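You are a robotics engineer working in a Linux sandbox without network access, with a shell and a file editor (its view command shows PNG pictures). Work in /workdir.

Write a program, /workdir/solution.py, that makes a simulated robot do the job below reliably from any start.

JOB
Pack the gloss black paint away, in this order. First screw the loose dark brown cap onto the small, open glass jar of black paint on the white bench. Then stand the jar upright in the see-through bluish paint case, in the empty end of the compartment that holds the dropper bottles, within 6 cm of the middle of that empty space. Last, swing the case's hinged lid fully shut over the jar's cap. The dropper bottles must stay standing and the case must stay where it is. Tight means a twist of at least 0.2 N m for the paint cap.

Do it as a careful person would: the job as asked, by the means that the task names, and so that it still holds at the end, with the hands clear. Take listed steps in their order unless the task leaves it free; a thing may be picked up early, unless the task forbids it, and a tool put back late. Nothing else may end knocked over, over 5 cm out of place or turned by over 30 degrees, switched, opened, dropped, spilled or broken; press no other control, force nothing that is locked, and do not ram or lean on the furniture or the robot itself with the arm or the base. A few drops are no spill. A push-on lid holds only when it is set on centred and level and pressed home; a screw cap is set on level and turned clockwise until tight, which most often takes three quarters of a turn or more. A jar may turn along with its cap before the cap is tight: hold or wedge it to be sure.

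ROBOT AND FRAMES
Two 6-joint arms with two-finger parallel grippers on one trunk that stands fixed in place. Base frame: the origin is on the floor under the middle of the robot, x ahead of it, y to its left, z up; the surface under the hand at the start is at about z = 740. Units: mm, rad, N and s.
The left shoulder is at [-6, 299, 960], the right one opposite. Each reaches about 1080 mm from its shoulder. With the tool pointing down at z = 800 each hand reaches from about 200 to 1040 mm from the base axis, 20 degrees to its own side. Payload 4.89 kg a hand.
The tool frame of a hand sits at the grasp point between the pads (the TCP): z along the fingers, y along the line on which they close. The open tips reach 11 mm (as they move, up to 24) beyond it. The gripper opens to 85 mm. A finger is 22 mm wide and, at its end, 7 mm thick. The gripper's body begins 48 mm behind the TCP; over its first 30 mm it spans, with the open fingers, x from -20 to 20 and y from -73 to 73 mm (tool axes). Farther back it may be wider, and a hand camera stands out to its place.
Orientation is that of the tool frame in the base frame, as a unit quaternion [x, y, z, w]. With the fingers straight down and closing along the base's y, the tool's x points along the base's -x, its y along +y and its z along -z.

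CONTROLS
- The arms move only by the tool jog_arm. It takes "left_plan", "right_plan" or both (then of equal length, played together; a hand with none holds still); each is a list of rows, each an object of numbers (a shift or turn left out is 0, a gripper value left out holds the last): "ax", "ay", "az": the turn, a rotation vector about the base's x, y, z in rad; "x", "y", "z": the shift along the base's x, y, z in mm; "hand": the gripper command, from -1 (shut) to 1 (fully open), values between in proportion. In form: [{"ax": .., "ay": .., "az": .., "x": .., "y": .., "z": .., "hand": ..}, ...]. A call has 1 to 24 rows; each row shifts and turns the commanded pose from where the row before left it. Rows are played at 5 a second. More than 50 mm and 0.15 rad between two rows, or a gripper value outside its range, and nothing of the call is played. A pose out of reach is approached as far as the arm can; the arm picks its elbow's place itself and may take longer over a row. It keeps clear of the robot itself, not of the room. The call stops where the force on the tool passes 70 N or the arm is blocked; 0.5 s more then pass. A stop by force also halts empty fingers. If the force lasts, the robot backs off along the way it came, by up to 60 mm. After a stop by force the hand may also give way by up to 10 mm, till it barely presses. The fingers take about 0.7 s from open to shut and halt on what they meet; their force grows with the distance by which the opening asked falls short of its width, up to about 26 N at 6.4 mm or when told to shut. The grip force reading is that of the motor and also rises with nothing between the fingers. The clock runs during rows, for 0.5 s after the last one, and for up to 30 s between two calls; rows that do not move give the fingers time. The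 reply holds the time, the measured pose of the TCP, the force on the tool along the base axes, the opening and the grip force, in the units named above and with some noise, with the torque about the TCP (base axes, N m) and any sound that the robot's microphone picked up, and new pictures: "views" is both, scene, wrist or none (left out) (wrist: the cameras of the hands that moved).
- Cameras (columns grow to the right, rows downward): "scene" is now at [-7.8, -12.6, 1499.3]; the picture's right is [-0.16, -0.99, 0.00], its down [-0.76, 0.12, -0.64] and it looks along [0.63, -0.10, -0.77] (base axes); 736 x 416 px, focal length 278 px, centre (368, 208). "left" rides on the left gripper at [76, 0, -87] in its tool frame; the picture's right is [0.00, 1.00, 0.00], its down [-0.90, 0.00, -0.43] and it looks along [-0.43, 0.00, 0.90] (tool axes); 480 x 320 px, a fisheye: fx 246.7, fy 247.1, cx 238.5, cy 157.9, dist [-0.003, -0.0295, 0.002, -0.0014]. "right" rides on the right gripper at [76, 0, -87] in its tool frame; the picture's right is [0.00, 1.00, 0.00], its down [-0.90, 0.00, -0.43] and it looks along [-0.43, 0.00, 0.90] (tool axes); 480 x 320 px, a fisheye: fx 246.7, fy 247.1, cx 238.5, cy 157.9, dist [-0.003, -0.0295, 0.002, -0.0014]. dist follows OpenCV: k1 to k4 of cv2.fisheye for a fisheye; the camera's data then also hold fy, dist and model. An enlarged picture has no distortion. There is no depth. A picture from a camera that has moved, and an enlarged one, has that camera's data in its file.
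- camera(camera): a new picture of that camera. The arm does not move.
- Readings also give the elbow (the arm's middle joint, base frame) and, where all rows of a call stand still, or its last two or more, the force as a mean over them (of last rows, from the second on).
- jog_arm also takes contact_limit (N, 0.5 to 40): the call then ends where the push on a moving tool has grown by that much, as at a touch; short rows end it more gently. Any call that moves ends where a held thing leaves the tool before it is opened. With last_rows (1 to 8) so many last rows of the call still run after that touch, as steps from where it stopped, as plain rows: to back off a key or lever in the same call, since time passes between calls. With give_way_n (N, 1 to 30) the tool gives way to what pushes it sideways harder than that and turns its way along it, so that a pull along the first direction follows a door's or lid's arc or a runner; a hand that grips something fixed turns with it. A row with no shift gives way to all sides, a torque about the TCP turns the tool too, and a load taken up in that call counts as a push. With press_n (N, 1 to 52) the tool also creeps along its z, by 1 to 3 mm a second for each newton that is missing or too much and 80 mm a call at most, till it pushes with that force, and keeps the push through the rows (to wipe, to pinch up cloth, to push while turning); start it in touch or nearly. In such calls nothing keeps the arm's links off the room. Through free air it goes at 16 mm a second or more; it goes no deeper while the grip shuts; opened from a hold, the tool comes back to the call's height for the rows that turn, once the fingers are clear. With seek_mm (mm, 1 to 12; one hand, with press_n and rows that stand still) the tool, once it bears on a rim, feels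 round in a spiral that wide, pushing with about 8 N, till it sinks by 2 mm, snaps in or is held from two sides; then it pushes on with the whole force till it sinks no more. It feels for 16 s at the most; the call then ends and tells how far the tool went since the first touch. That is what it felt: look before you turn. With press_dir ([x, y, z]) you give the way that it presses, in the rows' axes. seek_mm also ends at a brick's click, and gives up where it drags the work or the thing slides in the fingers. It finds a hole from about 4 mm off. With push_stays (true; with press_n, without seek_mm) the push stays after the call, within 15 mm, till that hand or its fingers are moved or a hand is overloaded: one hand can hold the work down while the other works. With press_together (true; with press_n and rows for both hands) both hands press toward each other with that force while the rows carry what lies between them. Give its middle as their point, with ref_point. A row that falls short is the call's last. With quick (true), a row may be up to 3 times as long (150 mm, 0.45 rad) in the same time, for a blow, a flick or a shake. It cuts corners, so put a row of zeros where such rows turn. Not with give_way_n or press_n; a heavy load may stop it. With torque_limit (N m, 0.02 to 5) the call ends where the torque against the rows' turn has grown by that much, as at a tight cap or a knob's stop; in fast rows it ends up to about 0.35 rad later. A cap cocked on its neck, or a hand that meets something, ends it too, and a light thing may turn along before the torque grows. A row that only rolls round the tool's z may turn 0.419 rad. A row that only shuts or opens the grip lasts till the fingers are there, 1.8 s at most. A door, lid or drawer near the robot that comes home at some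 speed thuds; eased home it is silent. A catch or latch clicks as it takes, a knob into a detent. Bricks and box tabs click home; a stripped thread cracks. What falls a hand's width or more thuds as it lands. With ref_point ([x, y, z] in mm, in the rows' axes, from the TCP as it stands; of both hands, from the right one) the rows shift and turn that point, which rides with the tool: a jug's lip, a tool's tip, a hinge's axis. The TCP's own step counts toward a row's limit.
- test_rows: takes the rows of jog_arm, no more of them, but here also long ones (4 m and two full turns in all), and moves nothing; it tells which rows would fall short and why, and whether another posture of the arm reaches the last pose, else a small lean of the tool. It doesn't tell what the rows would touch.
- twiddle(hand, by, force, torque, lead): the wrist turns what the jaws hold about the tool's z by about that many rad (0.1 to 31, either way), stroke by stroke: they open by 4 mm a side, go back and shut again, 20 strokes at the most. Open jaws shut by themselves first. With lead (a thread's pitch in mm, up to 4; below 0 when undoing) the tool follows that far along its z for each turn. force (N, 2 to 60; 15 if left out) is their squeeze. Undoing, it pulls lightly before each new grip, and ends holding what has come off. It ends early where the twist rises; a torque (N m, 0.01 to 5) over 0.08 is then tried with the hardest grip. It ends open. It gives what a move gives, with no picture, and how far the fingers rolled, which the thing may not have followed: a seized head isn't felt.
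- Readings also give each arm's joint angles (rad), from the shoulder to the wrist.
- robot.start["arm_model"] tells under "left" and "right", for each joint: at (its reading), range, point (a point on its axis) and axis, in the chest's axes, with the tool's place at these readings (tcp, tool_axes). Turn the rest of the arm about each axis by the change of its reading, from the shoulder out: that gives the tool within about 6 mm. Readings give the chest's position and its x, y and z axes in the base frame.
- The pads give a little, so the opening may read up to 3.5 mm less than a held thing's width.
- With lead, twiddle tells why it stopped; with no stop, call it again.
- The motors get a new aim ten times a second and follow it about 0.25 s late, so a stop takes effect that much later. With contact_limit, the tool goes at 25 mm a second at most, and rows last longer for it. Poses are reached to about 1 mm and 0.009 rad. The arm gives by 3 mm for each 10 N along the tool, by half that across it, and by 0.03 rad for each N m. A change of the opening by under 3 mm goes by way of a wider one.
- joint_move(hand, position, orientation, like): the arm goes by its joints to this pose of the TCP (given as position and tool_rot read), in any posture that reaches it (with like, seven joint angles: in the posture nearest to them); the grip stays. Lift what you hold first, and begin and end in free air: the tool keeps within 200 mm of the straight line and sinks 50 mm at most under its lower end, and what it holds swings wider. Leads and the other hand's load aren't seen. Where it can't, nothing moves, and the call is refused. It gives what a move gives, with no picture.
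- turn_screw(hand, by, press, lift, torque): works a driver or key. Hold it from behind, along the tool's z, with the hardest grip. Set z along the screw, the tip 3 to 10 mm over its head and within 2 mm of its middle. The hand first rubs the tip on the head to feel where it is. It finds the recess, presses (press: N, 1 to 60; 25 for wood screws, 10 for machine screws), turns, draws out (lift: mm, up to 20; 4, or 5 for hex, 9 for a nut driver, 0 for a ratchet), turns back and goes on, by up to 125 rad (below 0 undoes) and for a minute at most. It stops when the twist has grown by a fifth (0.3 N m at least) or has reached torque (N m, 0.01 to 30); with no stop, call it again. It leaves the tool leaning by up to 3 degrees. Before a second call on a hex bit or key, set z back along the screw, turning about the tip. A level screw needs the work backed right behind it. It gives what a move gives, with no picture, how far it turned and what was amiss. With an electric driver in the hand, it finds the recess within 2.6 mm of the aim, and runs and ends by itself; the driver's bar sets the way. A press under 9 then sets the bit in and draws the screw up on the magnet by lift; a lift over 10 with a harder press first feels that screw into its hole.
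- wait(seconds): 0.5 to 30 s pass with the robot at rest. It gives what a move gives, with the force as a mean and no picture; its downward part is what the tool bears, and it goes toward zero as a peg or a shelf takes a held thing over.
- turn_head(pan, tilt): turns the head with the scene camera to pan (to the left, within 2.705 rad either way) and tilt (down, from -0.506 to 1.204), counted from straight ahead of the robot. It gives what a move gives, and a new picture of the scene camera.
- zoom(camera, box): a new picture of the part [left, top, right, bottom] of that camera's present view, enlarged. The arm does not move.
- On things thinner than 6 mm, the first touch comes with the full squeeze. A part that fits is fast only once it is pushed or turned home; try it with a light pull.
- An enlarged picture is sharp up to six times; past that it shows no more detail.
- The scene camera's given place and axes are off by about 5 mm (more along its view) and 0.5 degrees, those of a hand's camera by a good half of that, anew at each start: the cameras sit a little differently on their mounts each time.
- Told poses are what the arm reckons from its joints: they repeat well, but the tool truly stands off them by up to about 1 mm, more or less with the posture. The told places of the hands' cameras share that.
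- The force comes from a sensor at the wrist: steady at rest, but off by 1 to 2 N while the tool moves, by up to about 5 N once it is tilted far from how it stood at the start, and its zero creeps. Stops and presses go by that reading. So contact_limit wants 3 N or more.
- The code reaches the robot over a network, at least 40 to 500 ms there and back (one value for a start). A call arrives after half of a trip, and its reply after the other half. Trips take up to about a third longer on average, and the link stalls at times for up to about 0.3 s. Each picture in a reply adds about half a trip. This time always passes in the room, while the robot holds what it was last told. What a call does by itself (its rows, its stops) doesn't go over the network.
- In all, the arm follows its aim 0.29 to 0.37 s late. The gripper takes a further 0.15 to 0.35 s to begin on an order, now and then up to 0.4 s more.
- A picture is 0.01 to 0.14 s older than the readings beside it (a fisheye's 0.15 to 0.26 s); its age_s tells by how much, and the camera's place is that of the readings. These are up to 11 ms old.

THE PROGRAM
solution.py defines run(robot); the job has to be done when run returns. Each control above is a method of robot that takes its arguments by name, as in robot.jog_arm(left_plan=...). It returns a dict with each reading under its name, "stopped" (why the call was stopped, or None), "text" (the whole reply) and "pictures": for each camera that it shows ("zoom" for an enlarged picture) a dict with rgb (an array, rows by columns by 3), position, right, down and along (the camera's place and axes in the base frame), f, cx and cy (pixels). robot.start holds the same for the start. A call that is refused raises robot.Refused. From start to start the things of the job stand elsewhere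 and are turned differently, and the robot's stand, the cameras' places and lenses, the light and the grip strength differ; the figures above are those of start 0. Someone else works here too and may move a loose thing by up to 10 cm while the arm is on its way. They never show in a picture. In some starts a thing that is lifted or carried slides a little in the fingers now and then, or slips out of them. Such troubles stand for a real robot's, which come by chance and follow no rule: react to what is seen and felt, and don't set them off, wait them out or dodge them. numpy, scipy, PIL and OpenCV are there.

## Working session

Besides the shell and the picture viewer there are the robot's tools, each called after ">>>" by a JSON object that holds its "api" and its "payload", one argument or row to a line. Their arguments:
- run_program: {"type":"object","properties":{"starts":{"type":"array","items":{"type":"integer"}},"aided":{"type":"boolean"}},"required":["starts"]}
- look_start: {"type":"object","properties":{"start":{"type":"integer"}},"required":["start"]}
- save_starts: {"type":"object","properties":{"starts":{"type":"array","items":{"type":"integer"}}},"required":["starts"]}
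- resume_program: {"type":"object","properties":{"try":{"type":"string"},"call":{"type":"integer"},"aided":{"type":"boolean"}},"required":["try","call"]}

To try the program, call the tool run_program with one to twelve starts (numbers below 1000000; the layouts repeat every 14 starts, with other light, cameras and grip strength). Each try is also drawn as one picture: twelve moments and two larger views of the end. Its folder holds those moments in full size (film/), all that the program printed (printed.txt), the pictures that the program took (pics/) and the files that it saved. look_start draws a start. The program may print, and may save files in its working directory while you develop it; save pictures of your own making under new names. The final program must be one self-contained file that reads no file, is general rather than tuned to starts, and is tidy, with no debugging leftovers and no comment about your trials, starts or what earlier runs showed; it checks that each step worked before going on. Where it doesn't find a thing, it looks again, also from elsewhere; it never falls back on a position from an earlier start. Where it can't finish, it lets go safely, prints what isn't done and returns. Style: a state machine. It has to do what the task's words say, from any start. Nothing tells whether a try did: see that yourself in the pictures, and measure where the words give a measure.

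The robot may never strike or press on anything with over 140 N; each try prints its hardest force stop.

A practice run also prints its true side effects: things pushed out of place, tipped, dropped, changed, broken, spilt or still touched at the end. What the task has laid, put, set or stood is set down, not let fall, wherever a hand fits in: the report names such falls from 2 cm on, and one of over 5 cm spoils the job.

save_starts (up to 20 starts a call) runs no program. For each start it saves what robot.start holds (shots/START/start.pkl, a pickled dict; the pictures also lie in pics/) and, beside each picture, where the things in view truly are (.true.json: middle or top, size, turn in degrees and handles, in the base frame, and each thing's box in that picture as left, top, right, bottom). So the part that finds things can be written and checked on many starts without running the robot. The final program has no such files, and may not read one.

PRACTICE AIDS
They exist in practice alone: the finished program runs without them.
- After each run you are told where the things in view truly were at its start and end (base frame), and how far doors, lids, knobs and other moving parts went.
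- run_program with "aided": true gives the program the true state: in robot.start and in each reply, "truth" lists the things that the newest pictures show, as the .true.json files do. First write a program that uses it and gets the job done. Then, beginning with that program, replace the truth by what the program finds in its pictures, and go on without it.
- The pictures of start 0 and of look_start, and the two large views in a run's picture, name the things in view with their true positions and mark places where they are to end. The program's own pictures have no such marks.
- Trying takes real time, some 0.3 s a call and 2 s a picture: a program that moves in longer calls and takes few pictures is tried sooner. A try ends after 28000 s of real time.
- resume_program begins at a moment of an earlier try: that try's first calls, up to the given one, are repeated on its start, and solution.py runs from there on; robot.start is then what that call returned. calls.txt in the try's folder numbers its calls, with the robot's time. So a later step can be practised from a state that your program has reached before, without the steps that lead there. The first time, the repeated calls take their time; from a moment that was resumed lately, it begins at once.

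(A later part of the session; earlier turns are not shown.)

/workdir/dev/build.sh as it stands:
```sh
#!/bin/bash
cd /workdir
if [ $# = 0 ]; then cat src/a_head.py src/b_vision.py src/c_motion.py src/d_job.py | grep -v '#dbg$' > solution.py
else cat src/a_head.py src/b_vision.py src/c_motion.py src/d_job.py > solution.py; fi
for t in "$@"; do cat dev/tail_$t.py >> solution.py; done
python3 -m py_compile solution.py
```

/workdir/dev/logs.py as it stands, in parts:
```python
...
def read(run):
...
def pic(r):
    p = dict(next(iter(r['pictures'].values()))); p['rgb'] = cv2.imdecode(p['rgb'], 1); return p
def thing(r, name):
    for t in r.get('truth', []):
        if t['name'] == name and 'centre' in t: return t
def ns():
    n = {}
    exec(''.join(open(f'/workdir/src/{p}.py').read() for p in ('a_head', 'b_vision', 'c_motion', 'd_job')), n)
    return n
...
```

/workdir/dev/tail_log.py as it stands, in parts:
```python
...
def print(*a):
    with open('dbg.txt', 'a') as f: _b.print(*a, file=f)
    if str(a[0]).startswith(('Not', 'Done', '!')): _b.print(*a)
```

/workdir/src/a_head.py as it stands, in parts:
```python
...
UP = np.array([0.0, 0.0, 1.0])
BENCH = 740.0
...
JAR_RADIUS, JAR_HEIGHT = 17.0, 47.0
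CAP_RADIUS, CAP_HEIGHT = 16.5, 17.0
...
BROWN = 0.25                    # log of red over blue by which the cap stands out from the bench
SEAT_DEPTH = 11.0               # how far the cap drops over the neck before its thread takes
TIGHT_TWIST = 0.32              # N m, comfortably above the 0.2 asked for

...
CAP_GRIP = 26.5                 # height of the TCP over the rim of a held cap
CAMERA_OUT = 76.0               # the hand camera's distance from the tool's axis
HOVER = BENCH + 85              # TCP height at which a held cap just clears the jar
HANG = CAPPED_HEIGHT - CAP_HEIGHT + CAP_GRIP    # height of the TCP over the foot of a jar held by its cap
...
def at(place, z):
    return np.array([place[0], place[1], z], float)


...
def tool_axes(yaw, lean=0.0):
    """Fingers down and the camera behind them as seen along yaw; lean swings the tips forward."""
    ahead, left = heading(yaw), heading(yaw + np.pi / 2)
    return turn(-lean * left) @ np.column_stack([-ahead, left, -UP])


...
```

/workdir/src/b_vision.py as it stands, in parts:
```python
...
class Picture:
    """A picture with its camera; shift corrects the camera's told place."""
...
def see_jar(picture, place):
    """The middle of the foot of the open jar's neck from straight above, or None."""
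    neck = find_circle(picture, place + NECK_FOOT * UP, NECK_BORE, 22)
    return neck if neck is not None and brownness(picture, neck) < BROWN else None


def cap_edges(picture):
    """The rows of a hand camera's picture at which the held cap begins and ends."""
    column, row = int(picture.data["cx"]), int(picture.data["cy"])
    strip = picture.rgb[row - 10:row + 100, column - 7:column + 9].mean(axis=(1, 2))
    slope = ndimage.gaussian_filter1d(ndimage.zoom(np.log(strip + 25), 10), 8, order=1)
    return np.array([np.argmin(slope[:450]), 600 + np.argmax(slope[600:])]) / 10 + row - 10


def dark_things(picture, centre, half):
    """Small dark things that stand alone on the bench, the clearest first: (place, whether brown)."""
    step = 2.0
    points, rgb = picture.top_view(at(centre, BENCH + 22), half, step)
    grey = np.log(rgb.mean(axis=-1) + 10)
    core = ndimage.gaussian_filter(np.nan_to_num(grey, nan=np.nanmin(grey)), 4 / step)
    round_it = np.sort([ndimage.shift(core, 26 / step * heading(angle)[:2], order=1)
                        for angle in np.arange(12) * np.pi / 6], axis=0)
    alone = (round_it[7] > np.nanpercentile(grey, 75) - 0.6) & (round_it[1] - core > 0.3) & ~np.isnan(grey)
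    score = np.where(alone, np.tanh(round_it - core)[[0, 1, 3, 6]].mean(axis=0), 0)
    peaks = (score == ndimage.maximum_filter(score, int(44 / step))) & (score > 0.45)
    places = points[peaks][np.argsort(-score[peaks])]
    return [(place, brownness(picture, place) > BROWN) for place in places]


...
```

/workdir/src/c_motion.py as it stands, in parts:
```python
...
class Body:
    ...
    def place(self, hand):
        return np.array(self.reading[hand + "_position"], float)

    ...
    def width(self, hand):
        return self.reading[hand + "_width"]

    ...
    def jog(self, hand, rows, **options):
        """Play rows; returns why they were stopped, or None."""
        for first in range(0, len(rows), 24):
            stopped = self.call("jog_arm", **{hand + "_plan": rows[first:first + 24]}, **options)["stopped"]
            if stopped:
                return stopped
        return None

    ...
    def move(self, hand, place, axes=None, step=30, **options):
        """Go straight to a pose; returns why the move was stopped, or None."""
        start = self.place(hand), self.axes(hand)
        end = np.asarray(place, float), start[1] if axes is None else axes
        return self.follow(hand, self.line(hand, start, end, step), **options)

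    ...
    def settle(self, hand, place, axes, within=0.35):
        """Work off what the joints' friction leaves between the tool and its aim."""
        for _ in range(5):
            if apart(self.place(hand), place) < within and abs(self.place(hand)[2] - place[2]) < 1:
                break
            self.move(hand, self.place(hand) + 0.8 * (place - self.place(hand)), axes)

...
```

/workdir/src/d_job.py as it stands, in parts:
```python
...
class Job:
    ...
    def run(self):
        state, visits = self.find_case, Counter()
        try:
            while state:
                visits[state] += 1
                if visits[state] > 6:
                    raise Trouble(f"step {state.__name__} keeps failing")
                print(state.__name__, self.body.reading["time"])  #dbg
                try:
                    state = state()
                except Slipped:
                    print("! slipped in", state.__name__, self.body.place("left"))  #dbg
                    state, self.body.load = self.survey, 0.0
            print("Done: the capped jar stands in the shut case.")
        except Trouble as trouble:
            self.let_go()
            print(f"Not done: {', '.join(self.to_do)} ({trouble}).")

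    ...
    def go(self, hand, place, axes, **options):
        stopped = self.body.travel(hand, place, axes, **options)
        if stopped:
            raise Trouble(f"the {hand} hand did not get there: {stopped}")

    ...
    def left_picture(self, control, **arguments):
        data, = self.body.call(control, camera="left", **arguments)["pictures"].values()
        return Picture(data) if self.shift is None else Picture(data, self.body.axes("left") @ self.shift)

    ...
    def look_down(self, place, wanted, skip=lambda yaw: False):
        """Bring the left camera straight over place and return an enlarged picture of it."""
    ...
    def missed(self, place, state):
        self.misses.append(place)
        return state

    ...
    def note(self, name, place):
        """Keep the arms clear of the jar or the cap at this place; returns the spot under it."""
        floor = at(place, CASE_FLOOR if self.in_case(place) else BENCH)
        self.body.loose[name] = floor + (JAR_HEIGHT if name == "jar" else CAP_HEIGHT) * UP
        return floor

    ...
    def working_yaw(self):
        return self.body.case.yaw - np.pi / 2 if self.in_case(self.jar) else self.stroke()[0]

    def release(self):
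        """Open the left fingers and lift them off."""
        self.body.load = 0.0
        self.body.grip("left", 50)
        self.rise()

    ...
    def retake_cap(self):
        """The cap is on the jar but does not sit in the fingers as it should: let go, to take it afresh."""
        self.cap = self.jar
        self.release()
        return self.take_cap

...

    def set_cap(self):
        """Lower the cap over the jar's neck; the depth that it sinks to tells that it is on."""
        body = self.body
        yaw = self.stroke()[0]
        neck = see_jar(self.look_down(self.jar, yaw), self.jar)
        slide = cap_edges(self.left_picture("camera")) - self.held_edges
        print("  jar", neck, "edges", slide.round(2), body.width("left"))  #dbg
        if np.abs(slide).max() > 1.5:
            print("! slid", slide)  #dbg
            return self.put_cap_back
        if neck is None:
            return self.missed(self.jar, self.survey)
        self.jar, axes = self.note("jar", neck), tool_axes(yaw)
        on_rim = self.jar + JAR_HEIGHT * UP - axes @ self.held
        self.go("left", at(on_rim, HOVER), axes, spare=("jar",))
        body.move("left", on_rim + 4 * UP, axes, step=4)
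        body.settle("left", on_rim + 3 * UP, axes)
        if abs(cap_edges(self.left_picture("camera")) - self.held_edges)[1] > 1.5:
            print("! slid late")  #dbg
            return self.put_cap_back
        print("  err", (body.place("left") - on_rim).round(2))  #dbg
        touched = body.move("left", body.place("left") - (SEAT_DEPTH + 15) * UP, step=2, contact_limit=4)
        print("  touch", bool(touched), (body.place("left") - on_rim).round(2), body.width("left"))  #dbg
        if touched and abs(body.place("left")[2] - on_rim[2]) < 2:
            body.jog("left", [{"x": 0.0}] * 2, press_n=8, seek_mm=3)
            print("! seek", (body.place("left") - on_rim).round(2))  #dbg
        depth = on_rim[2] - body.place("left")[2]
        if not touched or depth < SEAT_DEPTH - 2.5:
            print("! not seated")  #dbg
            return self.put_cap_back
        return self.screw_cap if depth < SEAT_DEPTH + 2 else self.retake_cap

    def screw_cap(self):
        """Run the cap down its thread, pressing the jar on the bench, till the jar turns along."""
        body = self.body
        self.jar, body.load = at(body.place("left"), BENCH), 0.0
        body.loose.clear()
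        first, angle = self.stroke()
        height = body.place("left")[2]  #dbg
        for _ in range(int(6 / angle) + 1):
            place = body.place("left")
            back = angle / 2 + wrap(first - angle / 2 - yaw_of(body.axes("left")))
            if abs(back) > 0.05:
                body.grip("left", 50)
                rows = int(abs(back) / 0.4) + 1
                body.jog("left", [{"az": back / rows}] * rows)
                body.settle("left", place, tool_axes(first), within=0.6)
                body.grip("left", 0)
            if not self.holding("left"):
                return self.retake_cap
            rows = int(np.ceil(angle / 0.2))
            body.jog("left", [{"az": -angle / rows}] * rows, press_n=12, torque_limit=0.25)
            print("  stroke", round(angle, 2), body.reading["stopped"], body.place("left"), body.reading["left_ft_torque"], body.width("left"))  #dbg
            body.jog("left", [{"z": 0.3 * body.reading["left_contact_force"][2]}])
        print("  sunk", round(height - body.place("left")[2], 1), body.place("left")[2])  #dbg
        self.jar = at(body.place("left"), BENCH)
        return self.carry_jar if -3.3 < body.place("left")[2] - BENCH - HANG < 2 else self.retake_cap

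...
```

>>> {"api": "run_program", "payload": {
  "starts": [0,3,4,6,7,8,9,10,11],
  "aided": true
}}

```text
start 0: the program ran to its end; ended at 164 s after 86 calls; force stops 0; side effects: none; picture: runs/019_start0/film.png
truly, at the start (base frame, mm): paint jar middle [785.0, 10.0, 763.0], turned -99.0 degrees; paint case top [560.0, -156.0, 744.0], turned 135.0 degrees; paint case lid middle [634.0, -231.0, 948.0], turned to 100.0 degrees (shut 0.0, open 100.0)
truly, at the end (base frame, mm): paint jar middle [654.0, -63.0, 767.0], turned 162.0 degrees; paint case top [560.0, -156.0, 744.0], turned 135.0 degrees; paint case lid middle [531.0, -128.0, 826.0], turned to -0.0 degrees (shut 0.0, open 100.0); dropper bottle middle [501.0, -118.0, 784.0], turned 135.0 degrees; dropper bottle middle [539.0, -80.0, 784.0], turned 135.0 degrees; dropper bottle middle [482.0, -137.0, 784.0], turned 135.0 degrees; paint case middle [534.0, -131.0, 784.0], turned 135.0 degrees; dropper bottle middle [558.0, -61.0, 784.0], turned 135.0 degrees; dropper bottle middle [463.0, -156.0, 784.0], turned 135.0 degrees; dropper bottle middle [520.0, -137.0, 784.0], turned 135.0 degrees; dropper bottle middle [558.0, -99.0, 784.0], turned 135.0 degrees; dropper bottle middle [501.0, -156.0, 784.0], turned 135.0 degrees; dropper bottle middle [577.0, -80.0, 784.0], turned 135.0 degrees; dropper bottle middle [482.0, -175.0, 784.0], turned 135.0 degrees; dropper bottle middle [558.0, -137.0, 784.0], turned 135.0 degrees; dropper bottle middle [539.0, -156.0, 784.0], turned 135.0 degrees
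truly, parts that move: paint case lid turns from 0 (shut) to 100 (open) degrees: 100 at the start, -0 to 100 on the way, -0 at the end; airbrush trigger slides from 0 (shut) to 4 (open) mm: -0 at the start, -0 to -0 on the way, -0 at the end
! plan ('calibrate', 'jar', (60, -50))
Done: the capped jar stands in the shut case.

start 3: the program ran to its end; ended at 207 s after 95 calls; force stops 0; side effects: none; picture: runs/019_start3/film.png
truly, at the start (base frame, mm): paint jar middle [692.0, 81.0, 763.0], turned 130.0 degrees; paint case top [560.0, -156.0, 744.0], turned 135.0 degrees; paint case lid middle [634.0, -231.0, 948.0], turned to 100.0 degrees (shut 0.0, open 100.0)
truly, at the end (base frame, mm): paint jar middle [656.0, -66.0, 767.0], turned 31.0 degrees; paint case lid middle [531.0, -128.0, 826.0], turned to -0.0 degrees (shut 0.0, open 100.0); dropper bottle middle [501.0, -118.0, 784.0], turned 135.0 degrees; dropper bottle middle [482.0, -137.0, 784.0], turned 135.0 degrees; dropper bottle middle [539.0, -80.0, 784.0], turned 135.0 degrees; paint case middle [534.0, -131.0, 784.0], turned 135.0 degrees; dropper bottle middle [463.0, -156.0, 784.0], turned 135.0 degrees; dropper bottle middle [520.0, -137.0, 784.0], turned 135.0 degrees; dropper bottle middle [558.0, -61.0, 784.0], turned 135.0 degrees; dropper bottle middle [501.0, -156.0, 784.0], turned 135.0 degrees; dropper bottle middle [558.0, -99.0, 784.0], turned 135.0 degrees; dropper bottle middle [482.0, -175.0, 784.0], turned 135.0 degrees; dropper bottle middle [577.0, -80.0, 784.0], turned 135.0 degrees; dropper bottle middle [539.0, -156.0, 784.0], turned 135.0 degrees; dropper bottle middle [558.0, -137.0, 784.0], turned 135.0 degrees; dropper bottle middle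 [577.0, -118.0, 784.0], turned 135.0 degrees
truly, parts that move: paint case lid turns from 0 (shut) to 100 (open) degrees: 100 at the start, -0 to 100 on the way, -0 at the end; airbrush trigger slides from 0 (shut) to 4 (open) mm: -0 at the start, -0 to -0 on the way, -0 at the end; pressure knob turns from 0 (shut) to 240 (open) degrees: 120 at the start, 120 to 120 on the way, 120 at the end
! plan ('take_cap', 'cap', (-70, 40))
Done: the capped jar stands in the shut case.

start 4: the program ran to its end; ended at 171 s after 93 calls; force stops 0; side effects: none; picture: runs/019_start4/film.png
truly, at the start (base frame, mm): paint jar middle [380.0, 732.0, 763.0], turned 118.0 degrees; paint case lid middle [611.0, 235.0, 948.0], turned to 100.0 degrees (shut 0.0, open 100.0); dropper bottle middle [438.0, 301.0, 784.0], turned -180.0 degrees; dropper bottle middle [464.0, 301.0, 784.0], turned -180.0 degrees
truly, at the end (base frame, mm): paint jar middle [509.0, 368.0, 767.0], turned 19.0 degrees; paint case top [506.0, 235.0, 744.0], turned 180.0 degrees; paint case lid middle [467.0, 235.0, 826.0], turned to -0.0 degrees (shut 0.0, open 100.0); dropper bottle middle [438.0, 221.0, 784.0], turned -180.0 degrees; dropper bottle middle [438.0, 274.0, 784.0], turned -180.0 degrees; dropper bottle middle [438.0, 194.0, 784.0], turned -180.0 degrees; paint case middle [471.0, 235.0, 784.0], turned 180.0 degrees; dropper bottle middle [438.0, 301.0, 784.0], turned -180.0 degrees; dropper bottle middle [464.0, 221.0, 784.0], turned -180.0 degrees; dropper bottle middle [438.0, 167.0, 784.0], turned -180.0 degrees; dropper bottle middle [464.0, 274.0, 784.0], turned -180.0 degrees; dropper bottle middle [464.0, 194.0, 784.0], turned -180.0 degrees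; dropper bottle middle [464.0, 301.0, 784.0], turned -180.0 degrees; dropper bottle middle [464.0, 167.0, 784.0], turned -180.0 degrees; dropper bottle middle [491.0, 247.0, 784.0], turned -180.0 degrees; dropper bottle middle [491.0, 221.0, 784.0], turned -180.0 degrees
truly, parts that move: paint case lid turns from 0 (shut) to 100 (open) degrees: 100 at the start, -0 to 100 on the way, -0 at the end; airbrush trigger slides from 0 (shut) to 4 (open) mm: -0 at the start, -0 to -0 on the way, -0 at the end
! plan ('set_cap', 'jar', (60, 60))
Done: the capped jar stands in the shut case.

start 6: the program ran to its end; ended at 160 s after 83 calls; force stops 0; side effects: none; picture: runs/019_start6/film.png
truly, at the start (base frame, mm): paint jar middle [448.0, 554.0, 763.0], turned 15.0 degrees; paint case top [456.0, 285.0, 744.0], turned 180.0 degrees; paint case lid middle [561.0, 285.0, 948.0], turned to 100.0 degrees (shut 0.0, open 100.0)
truly, at the end (base frame, mm): paint jar middle [458.0, 416.0, 767.0], turned -85.0 degrees; paint case top [456.0, 285.0, 744.0], turned 180.0 degrees; paint case lid middle [417.0, 285.0, 826.0], turned to -0.0 degrees (shut 0.0, open 100.0); dropper bottle middle [388.0, 244.0, 784.0], turned -180.0 degrees; dropper bottle middle [388.0, 217.0, 784.0], turned -180.0 degrees; dropper bottle middle [388.0, 271.0, 784.0], turned -180.0 degrees; dropper bottle middle [388.0, 163.0, 784.0], turned -180.0 degrees; dropper bottle middle [414.0, 244.0, 784.0], turned -180.0 degrees; dropper bottle middle [414.0, 217.0, 784.0], turned -180.0 degrees; paint case middle [421.0, 285.0, 784.0], turned 180.0 degrees; dropper bottle middle [414.0, 271.0, 784.0], turned -180.0 degrees; dropper bottle middle [415.0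, 190.0, 784.0], turned -180.0 degrees; dropper bottle middle [388.0, 324.0, 784.0], turned -180.0 degrees; dropper bottle middle [388.0, 137.0, 784.0], turned -180.0 degrees; dropper bottle middle [415.0, 163.0, 784.0], turned -180.0 degrees; dropper bottle middle [441.0, 217.0, 784.0], turned -180.0 degrees
truly, parts that move: paint case lid turns from 0 (shut) to 100 (open) degrees: 100 at the start, -0 to 100 on the way, -0 at the end; pressure knob turns from 0 (shut) to 240 (open) degrees: 120 at the start, 120 to 120 on the way, 120 at the end; airbrush trigger slides from 0 (shut) to 4 (open) mm: -0 at the start, -0 to -0 on the way, -0 at the end
! plan ('see_cap', 1, (8, 0))
Done: the capped jar stands in the shut case.

start 7: the program ran to its end; ended at 177 s after 93 calls; force stops 0; side effects: none; picture: runs/019_start7/film.png
truly, at the start (base frame, mm): paint jar middle [378.0, 614.0, 763.0], turned 149.0 degrees; paint case lid middle [561.0, 285.0, 948.0], turned to 100.0 degrees (shut 0.0, open 100.0)
truly, at the end (base frame, mm): paint jar middle [459.0, 415.0, 767.0], turned 51.0 degrees; paint case top [456.0, 285.0, 744.0], turned 180.0 degrees; paint case lid middle [417.0, 285.0, 826.0], turned to -0.0 degrees (shut 0.0, open 100.0); dropper bottle middle [388.0, 244.0, 784.0], turned -180.0 degrees; dropper bottle middle [388.0, 217.0, 784.0], turned -180.0 degrees; dropper bottle middle [388.0, 271.0, 784.0], turned -180.0 degrees; dropper bottle middle [414.0, 244.0, 784.0], turned -180.0 degrees; dropper bottle middle [414.0, 217.0, 784.0], turned -180.0 degrees; dropper bottle middle [388.0, 163.0, 784.0], turned -180.0 degrees; dropper bottle middle [414.0, 271.0, 784.0], turned -180.0 degrees; paint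 case middle [421.0, 285.0, 784.0], turned 180.0 degrees; dropper bottle middle [414.0, 190.0, 784.0], turned -180.0 degrees; dropper bottle middle [388.0, 324.0, 784.0], turned -180.0 degrees; dropper bottle middle [415.0, 163.0, 784.0], turned -180.0 degrees; dropper bottle middle [388.0, 137.0, 784.0], turned -180.0 degrees; dropper bottle middle [441.0, 217.0, 784.0], turned -180.0 degrees
truly, parts that move: paint case lid turns from 0 (shut) to 100 (open) degrees: 100 at the start, -0 to 100 on the way, -0 at the end; airbrush trigger slides from 0 (shut) to 4 (open) mm: -0 at the start, -0 to -0 on the way, -0 at the end; pressure knob turns from 0 (shut) to 240 (open) degrees: 120 at the start, 120 to 120 on the way, 120 at the end; compressor switch turns from -14 (shut) to 14 (open) degrees: -14 at the start, -14 to -14 on the way, -14 at the end
! plan ('see_cap', 1, (0, 22))
Done: the capped jar stands in the shut case.

start 8: the program ran to its end; ended at 211 s after 109 calls; force stops 0; side effects: none; picture: runs/019_start8/film.png
truly, at the start (base frame, mm): paint jar middle [407.0, 756.0, 763.0], turned -73.0 degrees; paint case lid middle [611.0, 235.0, 948.0], turned to 100.0 degrees (shut 0.0, open 100.0); dropper bottle middle [491.0, 60.0, 784.0], turned -180.0 degrees; dropper bottle middle [438.0, 60.0, 784.0], turned -180.0 degrees; dropper bottle middle [518.0, 60.0, 784.0], turned -180.0 degrees; dropper bottle middle [491.0, 87.0, 784.0], turned -180.0 degrees; dropper bottle middle [438.0, 87.0, 784.0], turned -180.0 degrees; dropper bottle middle [518.0, 87.0, 784.0], turned -180.0 degrees; dropper bottle middle [545.0, 60.0, 784.0], turned -180.0 degrees; dropper bottle middle [464.0, 114.0, 784.0], turned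 -180.0 degrees; dropper bottle middle [491.0, 114.0, 784.0], turned -180.0 degrees; dropper bottle middle [438.0, 114.0, 784.0], turned -180.0 degrees; dropper bottle middle [518.0, 114.0, 784.0], turned -180.0 degrees; dropper bottle middle [572.0, 60.0, 784.0], turned -180.0 degrees; dropper bottle middle [545.0, 114.0, 784.0], turned -180.0 degrees; dropper bottle middle [464.0, 140.0, 784.0], turned -180.0 degrees
truly, at the end (base frame, mm): paint jar middle [508.0, 366.0, 767.0], turned -171.0 degrees; paint case top [506.0, 235.0, 744.0], turned 180.0 degrees; paint case lid middle [467.0, 235.0, 826.0], turned to -0.0 degrees (shut 0.0, open 100.0); dropper bottle middle [438.0, 221.0, 784.0], turned -180.0 degrees; dropper bottle middle [438.0, 274.0, 784.0], turned -180.0 degrees; dropper bottle middle [438.0, 194.0, 784.0], turned -180.0 degrees; paint case middle [471.0, 235.0, 784.0], turned 180.0 degrees; dropper bottle middle [437.0, 301.0, 784.0], turned -180.0 degrees; dropper bottle middle [464.0, 221.0, 784.0], turned -180.0 degrees; dropper bottle middle [438.0, 167.0, 784.0], turned -180.0 degrees; dropper bottle middle [464.0, 274.0, 784.0], turned -180.0 degrees; dropper bottle middle [464.0, 194.0, 784.0], turned -180.0 degrees; dropper bottle middle [464.0, 301.0, 784.0], turned -180.0 degrees; dropper bottle middle [464.0, 167.0, 784.0], turned -180.0 degrees; dropper bottle middle [491.0, 248.0, 784.0], turned -180.0 degrees; dropper bottle middle [491.0, 221.0, 784.0], turned -180.0 degrees
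truly, parts that move: paint case lid turns from 0 (shut) to 100 (open) degrees: 100 at the start, -0 to 100 on the way, -0 at the end; airbrush trigger slides from 0 (shut) to 4 (open) mm: -0 at the start, -0 to -0 on the way, -0 at the end; pressure knob turns from 0 (shut) to 240 (open) degrees: 120 at the start, 120 to 120 on the way, 120 at the end; compressor switch turns from -14 (shut) to 14 (open) degrees: -14 at the start, -14 to -14 on the way, -14 at the end
! plan ('see_jar', 3, (5, 0))
! seek [-2.15 -2.19 -0.3 ]
! not seated
Done: the capped jar stands in the shut case.

start 9: the program ran to its end; ended at 244 s after 138 calls; force stops 0; side effects: none; picture: runs/019_start9/film.png
truly, at the start (base frame, mm): paint jar middle [409.0, 694.0, 763.0], turned 178.0 degrees; paint case lid middle [561.0, 285.0, 948.0], turned to 100.0 degrees (shut 0.0, open 100.0); dropper bottle middle [388.0, 110.0, 784.0], turned -180.0 degrees; dropper bottle middle [388.0, 137.0, 784.0], turned -180.0 degrees; dropper bottle middle [441.0, 110.0, 784.0], turned -180.0 degrees; dropper bottle middle [441.0, 137.0, 784.0], turned -180.0 degrees; dropper bottle middle [468.0, 110.0, 784.0], turned -180.0 degrees; dropper bottle middle [388.0, 163.0, 784.0], turned -180.0 degrees; dropper bottle middle [415.0, 163.0, 784.0], turned -180.0 degrees; dropper bottle middle [468.0, 137.0, 784.0], turned -180.0 degrees; dropper bottle middle [441.0, 163.0, 784.0], turned -180.0 degrees; dropper bottle middle [495.0, 110.0, 784.0], turned -180.0 degrees; dropper bottle middle [414.0, 190.0, 784.0], turned -180.0 degrees; dropper bottle middle [468.0, 163.0, 784.0], turned -180.0 degrees; dropper bottle middle [441.0, 190.0, 784.0], turned -180.0 degrees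; dropper bottle middle [522.0, 110.0, 784.0], turned -180.0 degrees
truly, at the end (base frame, mm): paint jar middle [459.0, 417.0, 767.0], turned 81.0 degrees; paint case top [456.0, 285.0, 744.0], turned 180.0 degrees; paint case lid middle [417.0, 285.0, 826.0], turned to -0.0 degrees (shut 0.0, open 100.0); dropper bottle middle [388.0, 244.0, 784.0], turned -180.0 degrees; dropper bottle middle [388.0, 217.0, 784.0], turned -180.0 degrees; dropper bottle middle [388.0, 271.0, 784.0], turned -180.0 degrees; dropper bottle middle [414.0, 244.0, 784.0], turned -180.0 degrees; dropper bottle middle [414.0, 217.0, 784.0], turned -180.0 degrees; dropper bottle middle [388.0, 163.0, 784.0], turned -180.0 degrees; dropper bottle middle [414.0, 271.0, 784.0], turned -180.0 degrees; dropper bottle middle [415.0, 190.0, 784.0], turned -180.0 degrees; paint case middle [421.0, 285.0, 784.0], turned 180.0 degrees; dropper bottle middle [388.0, 324.0, 784.0], turned -180.0 degrees; dropper bottle middle [415.0, 163.0, 784.0], turned -180.0 degrees; dropper bottle middle [388.0, 137.0, 784.0], turned -180.0 degrees; dropper bottle middle [441.0, 217.0, 784.0], turned -180.0 degrees
truly, parts that move: paint case lid turns from 0 (shut) to 100 (open) degrees: 100 at the start, -0 to 100 on the way, -0 at the end; airbrush trigger slides from 0 (shut) to 4 (open) mm: -0 at the start, -0 to -0 on the way, -0 at the end; pressure knob turns from 0 (shut) to 240 (open) degrees: 120 at the start, 120 to 120 on the way, 120 at the end
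! plan ('see_jar', 3, (0, 16))
! seek [-2.76  4.04 -7.3 ]
! not seated
! seek [ -2.68  -0.05 -11.  ]
Done: the capped jar stands in the shut case.

start 10: the program ran to its end; ended at 325 s after 181 calls; force stops 0; side effects: none; picture: runs/019_start10/film.png
truly, at the start (base frame, mm): paint jar middle [345.0, 822.0, 763.0], turned 75.0 degrees; paint case top [456.0, 285.0, 744.0], turned 180.0 degrees; paint case lid middle [561.0, 285.0, 948.0], turned to 100.0 degrees (shut 0.0, open 100.0); dropper bottle middle [388.0, 110.0, 784.0], turned -180.0 degrees; dropper bottle middle [441.0, 110.0, 784.0], turned -180.0 degrees; dropper bottle middle [388.0, 137.0, 784.0], turned -180.0 degrees; dropper bottle middle [468.0, 110.0, 784.0], turned -180.0 degrees; dropper bottle middle [441.0, 137.0, 784.0], turned -180.0 degrees; dropper bottle middle [495.0, 110.0, 784.0], turned -180.0 degrees; dropper bottle middle [468.0, 137.0, 784.0], turned -180.0 degrees; dropper bottle middle [388.0, 163.0, 784.0], turned -180.0 degrees; dropper bottle middle [415.0, 163.0, 784.0], turned -180.0 degrees; dropper bottle middle [441.0, 163.0, 784.0], turned -180.0 degrees
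truly, at the end (base frame, mm): paint jar middle [459.0, 417.0, 767.0], turned -23.0 degrees; paint case top [456.0, 285.0, 744.0], turned 180.0 degrees; paint case lid middle [417.0, 285.0, 826.0], turned to -0.0 degrees (shut 0.0, open 100.0); dropper bottle middle [388.0, 244.0, 784.0], turned -180.0 degrees; dropper bottle middle [388.0, 217.0, 784.0], turned -180.0 degrees; dropper bottle middle [388.0, 271.0, 784.0], turned -180.0 degrees; dropper bottle middle [414.0, 244.0, 784.0], turned -180.0 degrees; paint case middle [421.0, 285.0, 784.0], turned 180.0 degrees; dropper bottle middle [414.0, 217.0, 784.0], turned -180.0 degrees; dropper bottle middle [388.0, 163.0, 784.0], turned -180.0 degrees; dropper bottle middle [414.0, 271.0, 784.0], turned -180.0 degrees; dropper bottle middle [415.0, 190.0, 784.0], turned -180.0 degrees; dropper bottle middle [388.0, 324.0, 784.0], turned -180.0 degrees; dropper bottle middle [415.0, 163.0, 784.0], turned -180.0 degrees; dropper bottle middle [388.0, 137.0, 784.0], turned -180.0 degrees; dropper bottle middle [441.0, 217.0, 784.0], turned -180.0 degrees
truly, parts that move: paint case lid turns from 0 (shut) to 100 (open) degrees: 100 at the start, -0 to 100 on the way, -0 at the end; airbrush trigger slides from 0 (shut) to 4 (open) mm: -0 at the start, -0 to -0 on the way, -0 at the end
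! plan ('see_jar', 3, (50, -30))
! not seated
! slid [2.5 3.4]
! slid [1.7 2. ]
! slid [3.5 4.5]
Done: the capped jar stands in the shut case.

start 11: the program ran to its end; ended at 280 s after 158 calls; force stops 0; side effects: none; picture: runs/019_start11/film.png
truly, at the start (base frame, mm): paint jar middle [737.0, 180.0, 763.0], turned -17.0 degrees; paint case top [560.0, -156.0, 744.0], turned 135.0 degrees; paint case lid middle [634.0, -231.0, 948.0], turned to 100.0 degrees (shut 0.0, open 100.0)
truly, at the end (base frame, mm): paint jar middle [654.0, -65.0, 767.0], turned -112.0 degrees; paint case top [560.0, -156.0, 744.0], turned 135.0 degrees; paint case lid middle [531.0, -128.0, 826.0], turned to -0.0 degrees (shut 0.0, open 100.0); dropper bottle middle [501.0, -118.0, 784.0], turned 135.0 degrees; dropper bottle middle [482.0, -137.0, 784.0], turned 135.0 degrees; dropper bottle middle [539.0, -80.0, 784.0], turned 135.0 degrees; paint case middle [534.0, -131.0, 784.0], turned 135.0 degrees; dropper bottle middle [463.0, -156.0, 784.0], turned 135.0 degrees; dropper bottle middle [520.0, -137.0, 784.0], turned 135.0 degrees; dropper bottle middle [558.0, -61.0, 784.0], turned 135.0 degrees; dropper bottle middle [501.0, -156.0, 784.0], turned 135.0 degrees; dropper bottle middle [558.0, -99.0, 784.0], turned 135.0 degrees; dropper bottle middle [482.0, -175.0, 784.0], turned 135.0 degrees; dropper bottle middle [577.0, -80.0, 784.0], turned 135.0 degrees; dropper bottle middle [539.0, -156.0, 784.0], turned 135.0 degrees; dropper bottle middle [558.0, -137.0, 784.0], turned 135.0 degrees
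truly, parts that move: paint case lid turns from 0 (shut) to 100 (open) degrees: 100 at the start, -0 to 100 on the way, -0 at the end; airbrush trigger slides from 0 (shut) to 4 (open) mm: -0 at the start, -0 to -0 on the way, -0 at the end
! plan ('see_jar', 3, (-22, 18))
! seek [ 2.18 -0.05 -1.  ]
! not seated
! slid [3.  3.8]
! slid [2.7 3.4]
Done: the capped jar stands in the shut case.
```

```bash
cd /workdir; python3 - <<'E'
def sub(path, old, new):
    s=open(path).read(); assert s.count(old)==1,(path,old,s.count(old)); open(path,'w').write(s.replace(old,new))
def between(path, a, b, new):
    s=open(path).read(); i=s.index(a); j=s.index(b,i); open(path,'w').write(s[:i]+new+s[j:])
V='src/b_vision.py'; J='src/d_job.py'; H='src/a_head.py'
sub(V,'''def dark_things''','''def cap_slide(picture, earlier_edges):
    """How far the held cap has slid since it had earlier_edges: away from the camera, and up into the hand."""
    rates = []
    for x, z in ((CAP_RADIUS, CAP_GRIP), (-CAP_RADIUS, CAP_GRIP - CAP_HEIGHT)):
        out, down = CAMERA_OUT - x, CAMERA_BACK + z
        rates.append(picture.data["f"] * np.array([down, out]) / (out ** 2 + down ** 2))
    return np.linalg.solve(rates, cap_edges(picture) - earlier_edges)


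def dark_things''')
sub(H,'''CAMERA_OUT = 76.0               # the hand camera's distance from the tool's axis
''','''CAMERA_OUT, CAMERA_BACK = 76.0, 87.0    # the hand camera's place: off the tool's axis, and behind the TCP
''')
sub(H,'''SEAT_DEPTH = 11.0               # how far the cap drops over the neck before its thread takes
''','''SEAT_DEPTH = 11.0               # how far the cap drops over the neck before its thread takes
''')
between(J,'    def set_cap','    def screw_cap','''    def set_cap(self):
        """Lower the cap over the jar's neck; the depth that it sinks to tells that it is on."""
        body = self.body
        yaw = self.working_yaw()
        neck = see_jar(self.look_down(self.jar, yaw), self.jar)
        aside, up = cap_slide(self.left_picture("camera"), self.held_edges)
        print("  jar", neck, "slide", round(aside, 2), round(up, 2), body.width("left"))  #dbg
        if abs(up) > 1: print("! slid", round(aside, 2), round(up, 2))  #dbg
        if abs(aside) > 2.5 or abs(up) > 7:
            return self.put_cap_back
        if neck is None:
            return self.missed(self.jar, self.survey)
        self.jar, axes = self.note("jar", neck), tool_axes(yaw)
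        on_rim = self.jar + JAR_HEIGHT * UP - axes @ self.held
        over = on_rim + (3 - up) * UP
        self.go("left", at(over, HOVER), axes, spare=("jar",))
        body.move("left", over + UP, axes, step=4)
        body.settle("left", over, axes)
        print("  err", (body.place("left") - on_rim).round(2))  #dbg

        def seated():
            return body.place("left")[2] < on_rim[2] - up - SEAT_DEPTH + 2.5

        touched = body.move("left", body.place("left") - (SEAT_DEPTH + 15) * UP, step=2, contact_limit=4)
        print("  touch", bool(touched), (body.place("left") - on_rim).round(2), body.width("left"))  #dbg
        if touched and not seated():
            body.jog("left", [{"x": 0.0}] * 2, press_n=8, seek_mm=3)
            print("! seek", (body.place("left") - on_rim).round(2))  #dbg
        if not (touched and seated()):
            print("! not seated")  #dbg
            return self.put_cap_back
        return self.screw_cap if abs(on_rim[2] - body.place("left")[2] - SEAT_DEPTH) < 2 else self.retake_cap

''')
sub(J,'''            place = body.place("left")
            back =''','''            place = at(body.place("left"), max(body.place("left")[2], BENCH + HANG))
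            back =''')
sub(J,"if visits[state] > 6:","if visits[state] > 8:")
sub(J,'''        self.cap = self.jar
        self.release()''','''        print("! retake")  #dbg
        self.cap = self.jar
        self.release()''')
E
python3 - <<'E'
import sys,re,glob; sys.path.insert(0,'/workdir/dev')
from logs import *
N=ns(); globals().update(N)
for d in sorted(glob.glob('/workdir/runs/01[3-9]*')):
    try: L=read(d)
    except Exception: continue
    e0=None; out=[]
    for i,r in enumerate(L):
        if r['control']!='camera' or len(r['chain'])!=3: continue
        cap=thing(r,'paint cap')
        if not cap: continue
        rel=np.array(cap['centre'])-r['reading']['left_position']
        if r['chain'][1]=='take_cap': e0=cap_edges(Picture(pic(r))); rel0=rel
        elif r['chain'][1]=='set_cap' and e0 is not None and L[i-1]['control']=='zoom':
            out.append((cap_slide(Picture(pic(r)),e0).round(1).tolist(), round(rel[2]-rel0[2],1)))
    print(d[14:],out)
E
```

```text
013_start101 []
013_start202 []
013_start303 []
013_start404 []
013_start505 []
013_start606 []
013_start707 []
013_start808 []
014_start1001 []
014_start1002 []
014_start1003 []
014_start1004 []
014_start1005 []
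014_start1006 []
014_start1007 []
014_start1008 []
014_start1009 []
014_start1010 []
014_start1011 []
014_start1012 []
015_start1 [([0.1, -0.1], np.float64(-0.1)), ([-15.4, 20.5], np.float64(4.3)), ([0.0, 0.0], np.float64(-1.0)), ([-11.6, 39.1], np.float64(-7.7)), ([-69.7, 108.8], np.float64(0.2))]
015_start1001 [([0.4, -0.4], np.float64(-0.5))]
015_start12 [([0.4, -0.4], np.float64(0.3))]
015_start13 [([1.0, -1.1], np.float64(-0.4))]
015_start2 [([0.5, 4.7], np.float64(4.8)), ([0.5, -0.6], np.float64(-0.2))]
015_start5 [([0.1, -0.2], np.float64(-0.1))]
016_start0 [([0.4, -0.4], np.float64(-0.9))]
016_start1 [([0.1, -0.1], np.float64(0.2))]
016_start10 [([0.6, 0.4], np.float64(1.2))]
016_start3 [([0.6, -0.7], np.float64(0.0))]
016_start4 [([0.4, -0.4], np.float64(-0.4)), ([0.4, -0.4], np.float64(-0.8))]
016_start6 [([0.3, -0.4], np.float64(-0.6))]
016_start7 [([0.3, -0.3], np.float64(-0.7))]
016_start8 [([0.3, -0.4], np.float64(-0.4))]
016_start9 [([0.2, -0.3], np.float64(0.0))]
017_start2001 [([0.1, -0.1], np.float64(-1.1))]
017_start2002 [([0.3, -0.3], np.float64(-0.8))]
017_start2003 [([0.3, -0.4], np.float64(-0.7))]
017_start2004 [([0.3, -0.4], np.float64(-0.2))]
017_start2005 [([0.3, -0.4], np.float64(-0.4))]
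017_start2006 [([0.4, -0.6], np.float64(-1.1))]
017_start2007 [([0.2, -0.1], np.float64(-0.6))]
017_start2008 [([0.5, -0.5], np.float64(0.2))]
017_start2009 [([0.6, -0.8], np.float64(-0.8)), ([0.6, -0.7], np.float64(-0.2))]
017_start2010 [([0.4, -0.6], np.float64(-0.6))]
017_start2011 [([0.2, -0.3], np.float64(-0.6))]
017_start2012 [([0.2, -0.3], np.float64(-0.8))]
019_start0 [([0.4, -0.4], np.float64(-0.7))]
019_start10 [([0.3, -0.3], np.float64(-0.2)), ([0.2, 2.5], np.float64(2.5)), ([0.5, -0.6], np.float64(-0.8)), ([0.4, 1.2], np.float64(0.6)), ([0.5, 3.1], np.float64(3.0)), ([0.2, -0.3], np.float64(-0.4))]
019_start11 [([0.2, -0.3], np.float64(-0.6)), ([0.4, 2.5], np.float64(3.0)), ([0.4, 2.2], np.float64(2.3)), ([0.4, -0.6], np.float64(-0.2)), ([0.4, -0.6], np.float64(-0.7))]
019_start3 []
019_start4 []
019_start6 [([0.5, -0.6], np.float64(-0.4))]
019_start7 [([0.2, -0.3], np.float64(-0.6))]
019_start8 [([0.3, -0.3], np.float64(-0.2)), ([0.3, -0.4], np.float64(-0.4))]
019_start9 [([0.2, -0.3], np.float64(0.0)), ([0.1, -0.1], np.float64(-0.9)), ([-0.4, 0.7], np.float64(0.5)), ([0.1, -0.1], np.float64(-0.8))]
```

```bash
cd /workdir; dev/build.sh log
```

```text
(no output)
```

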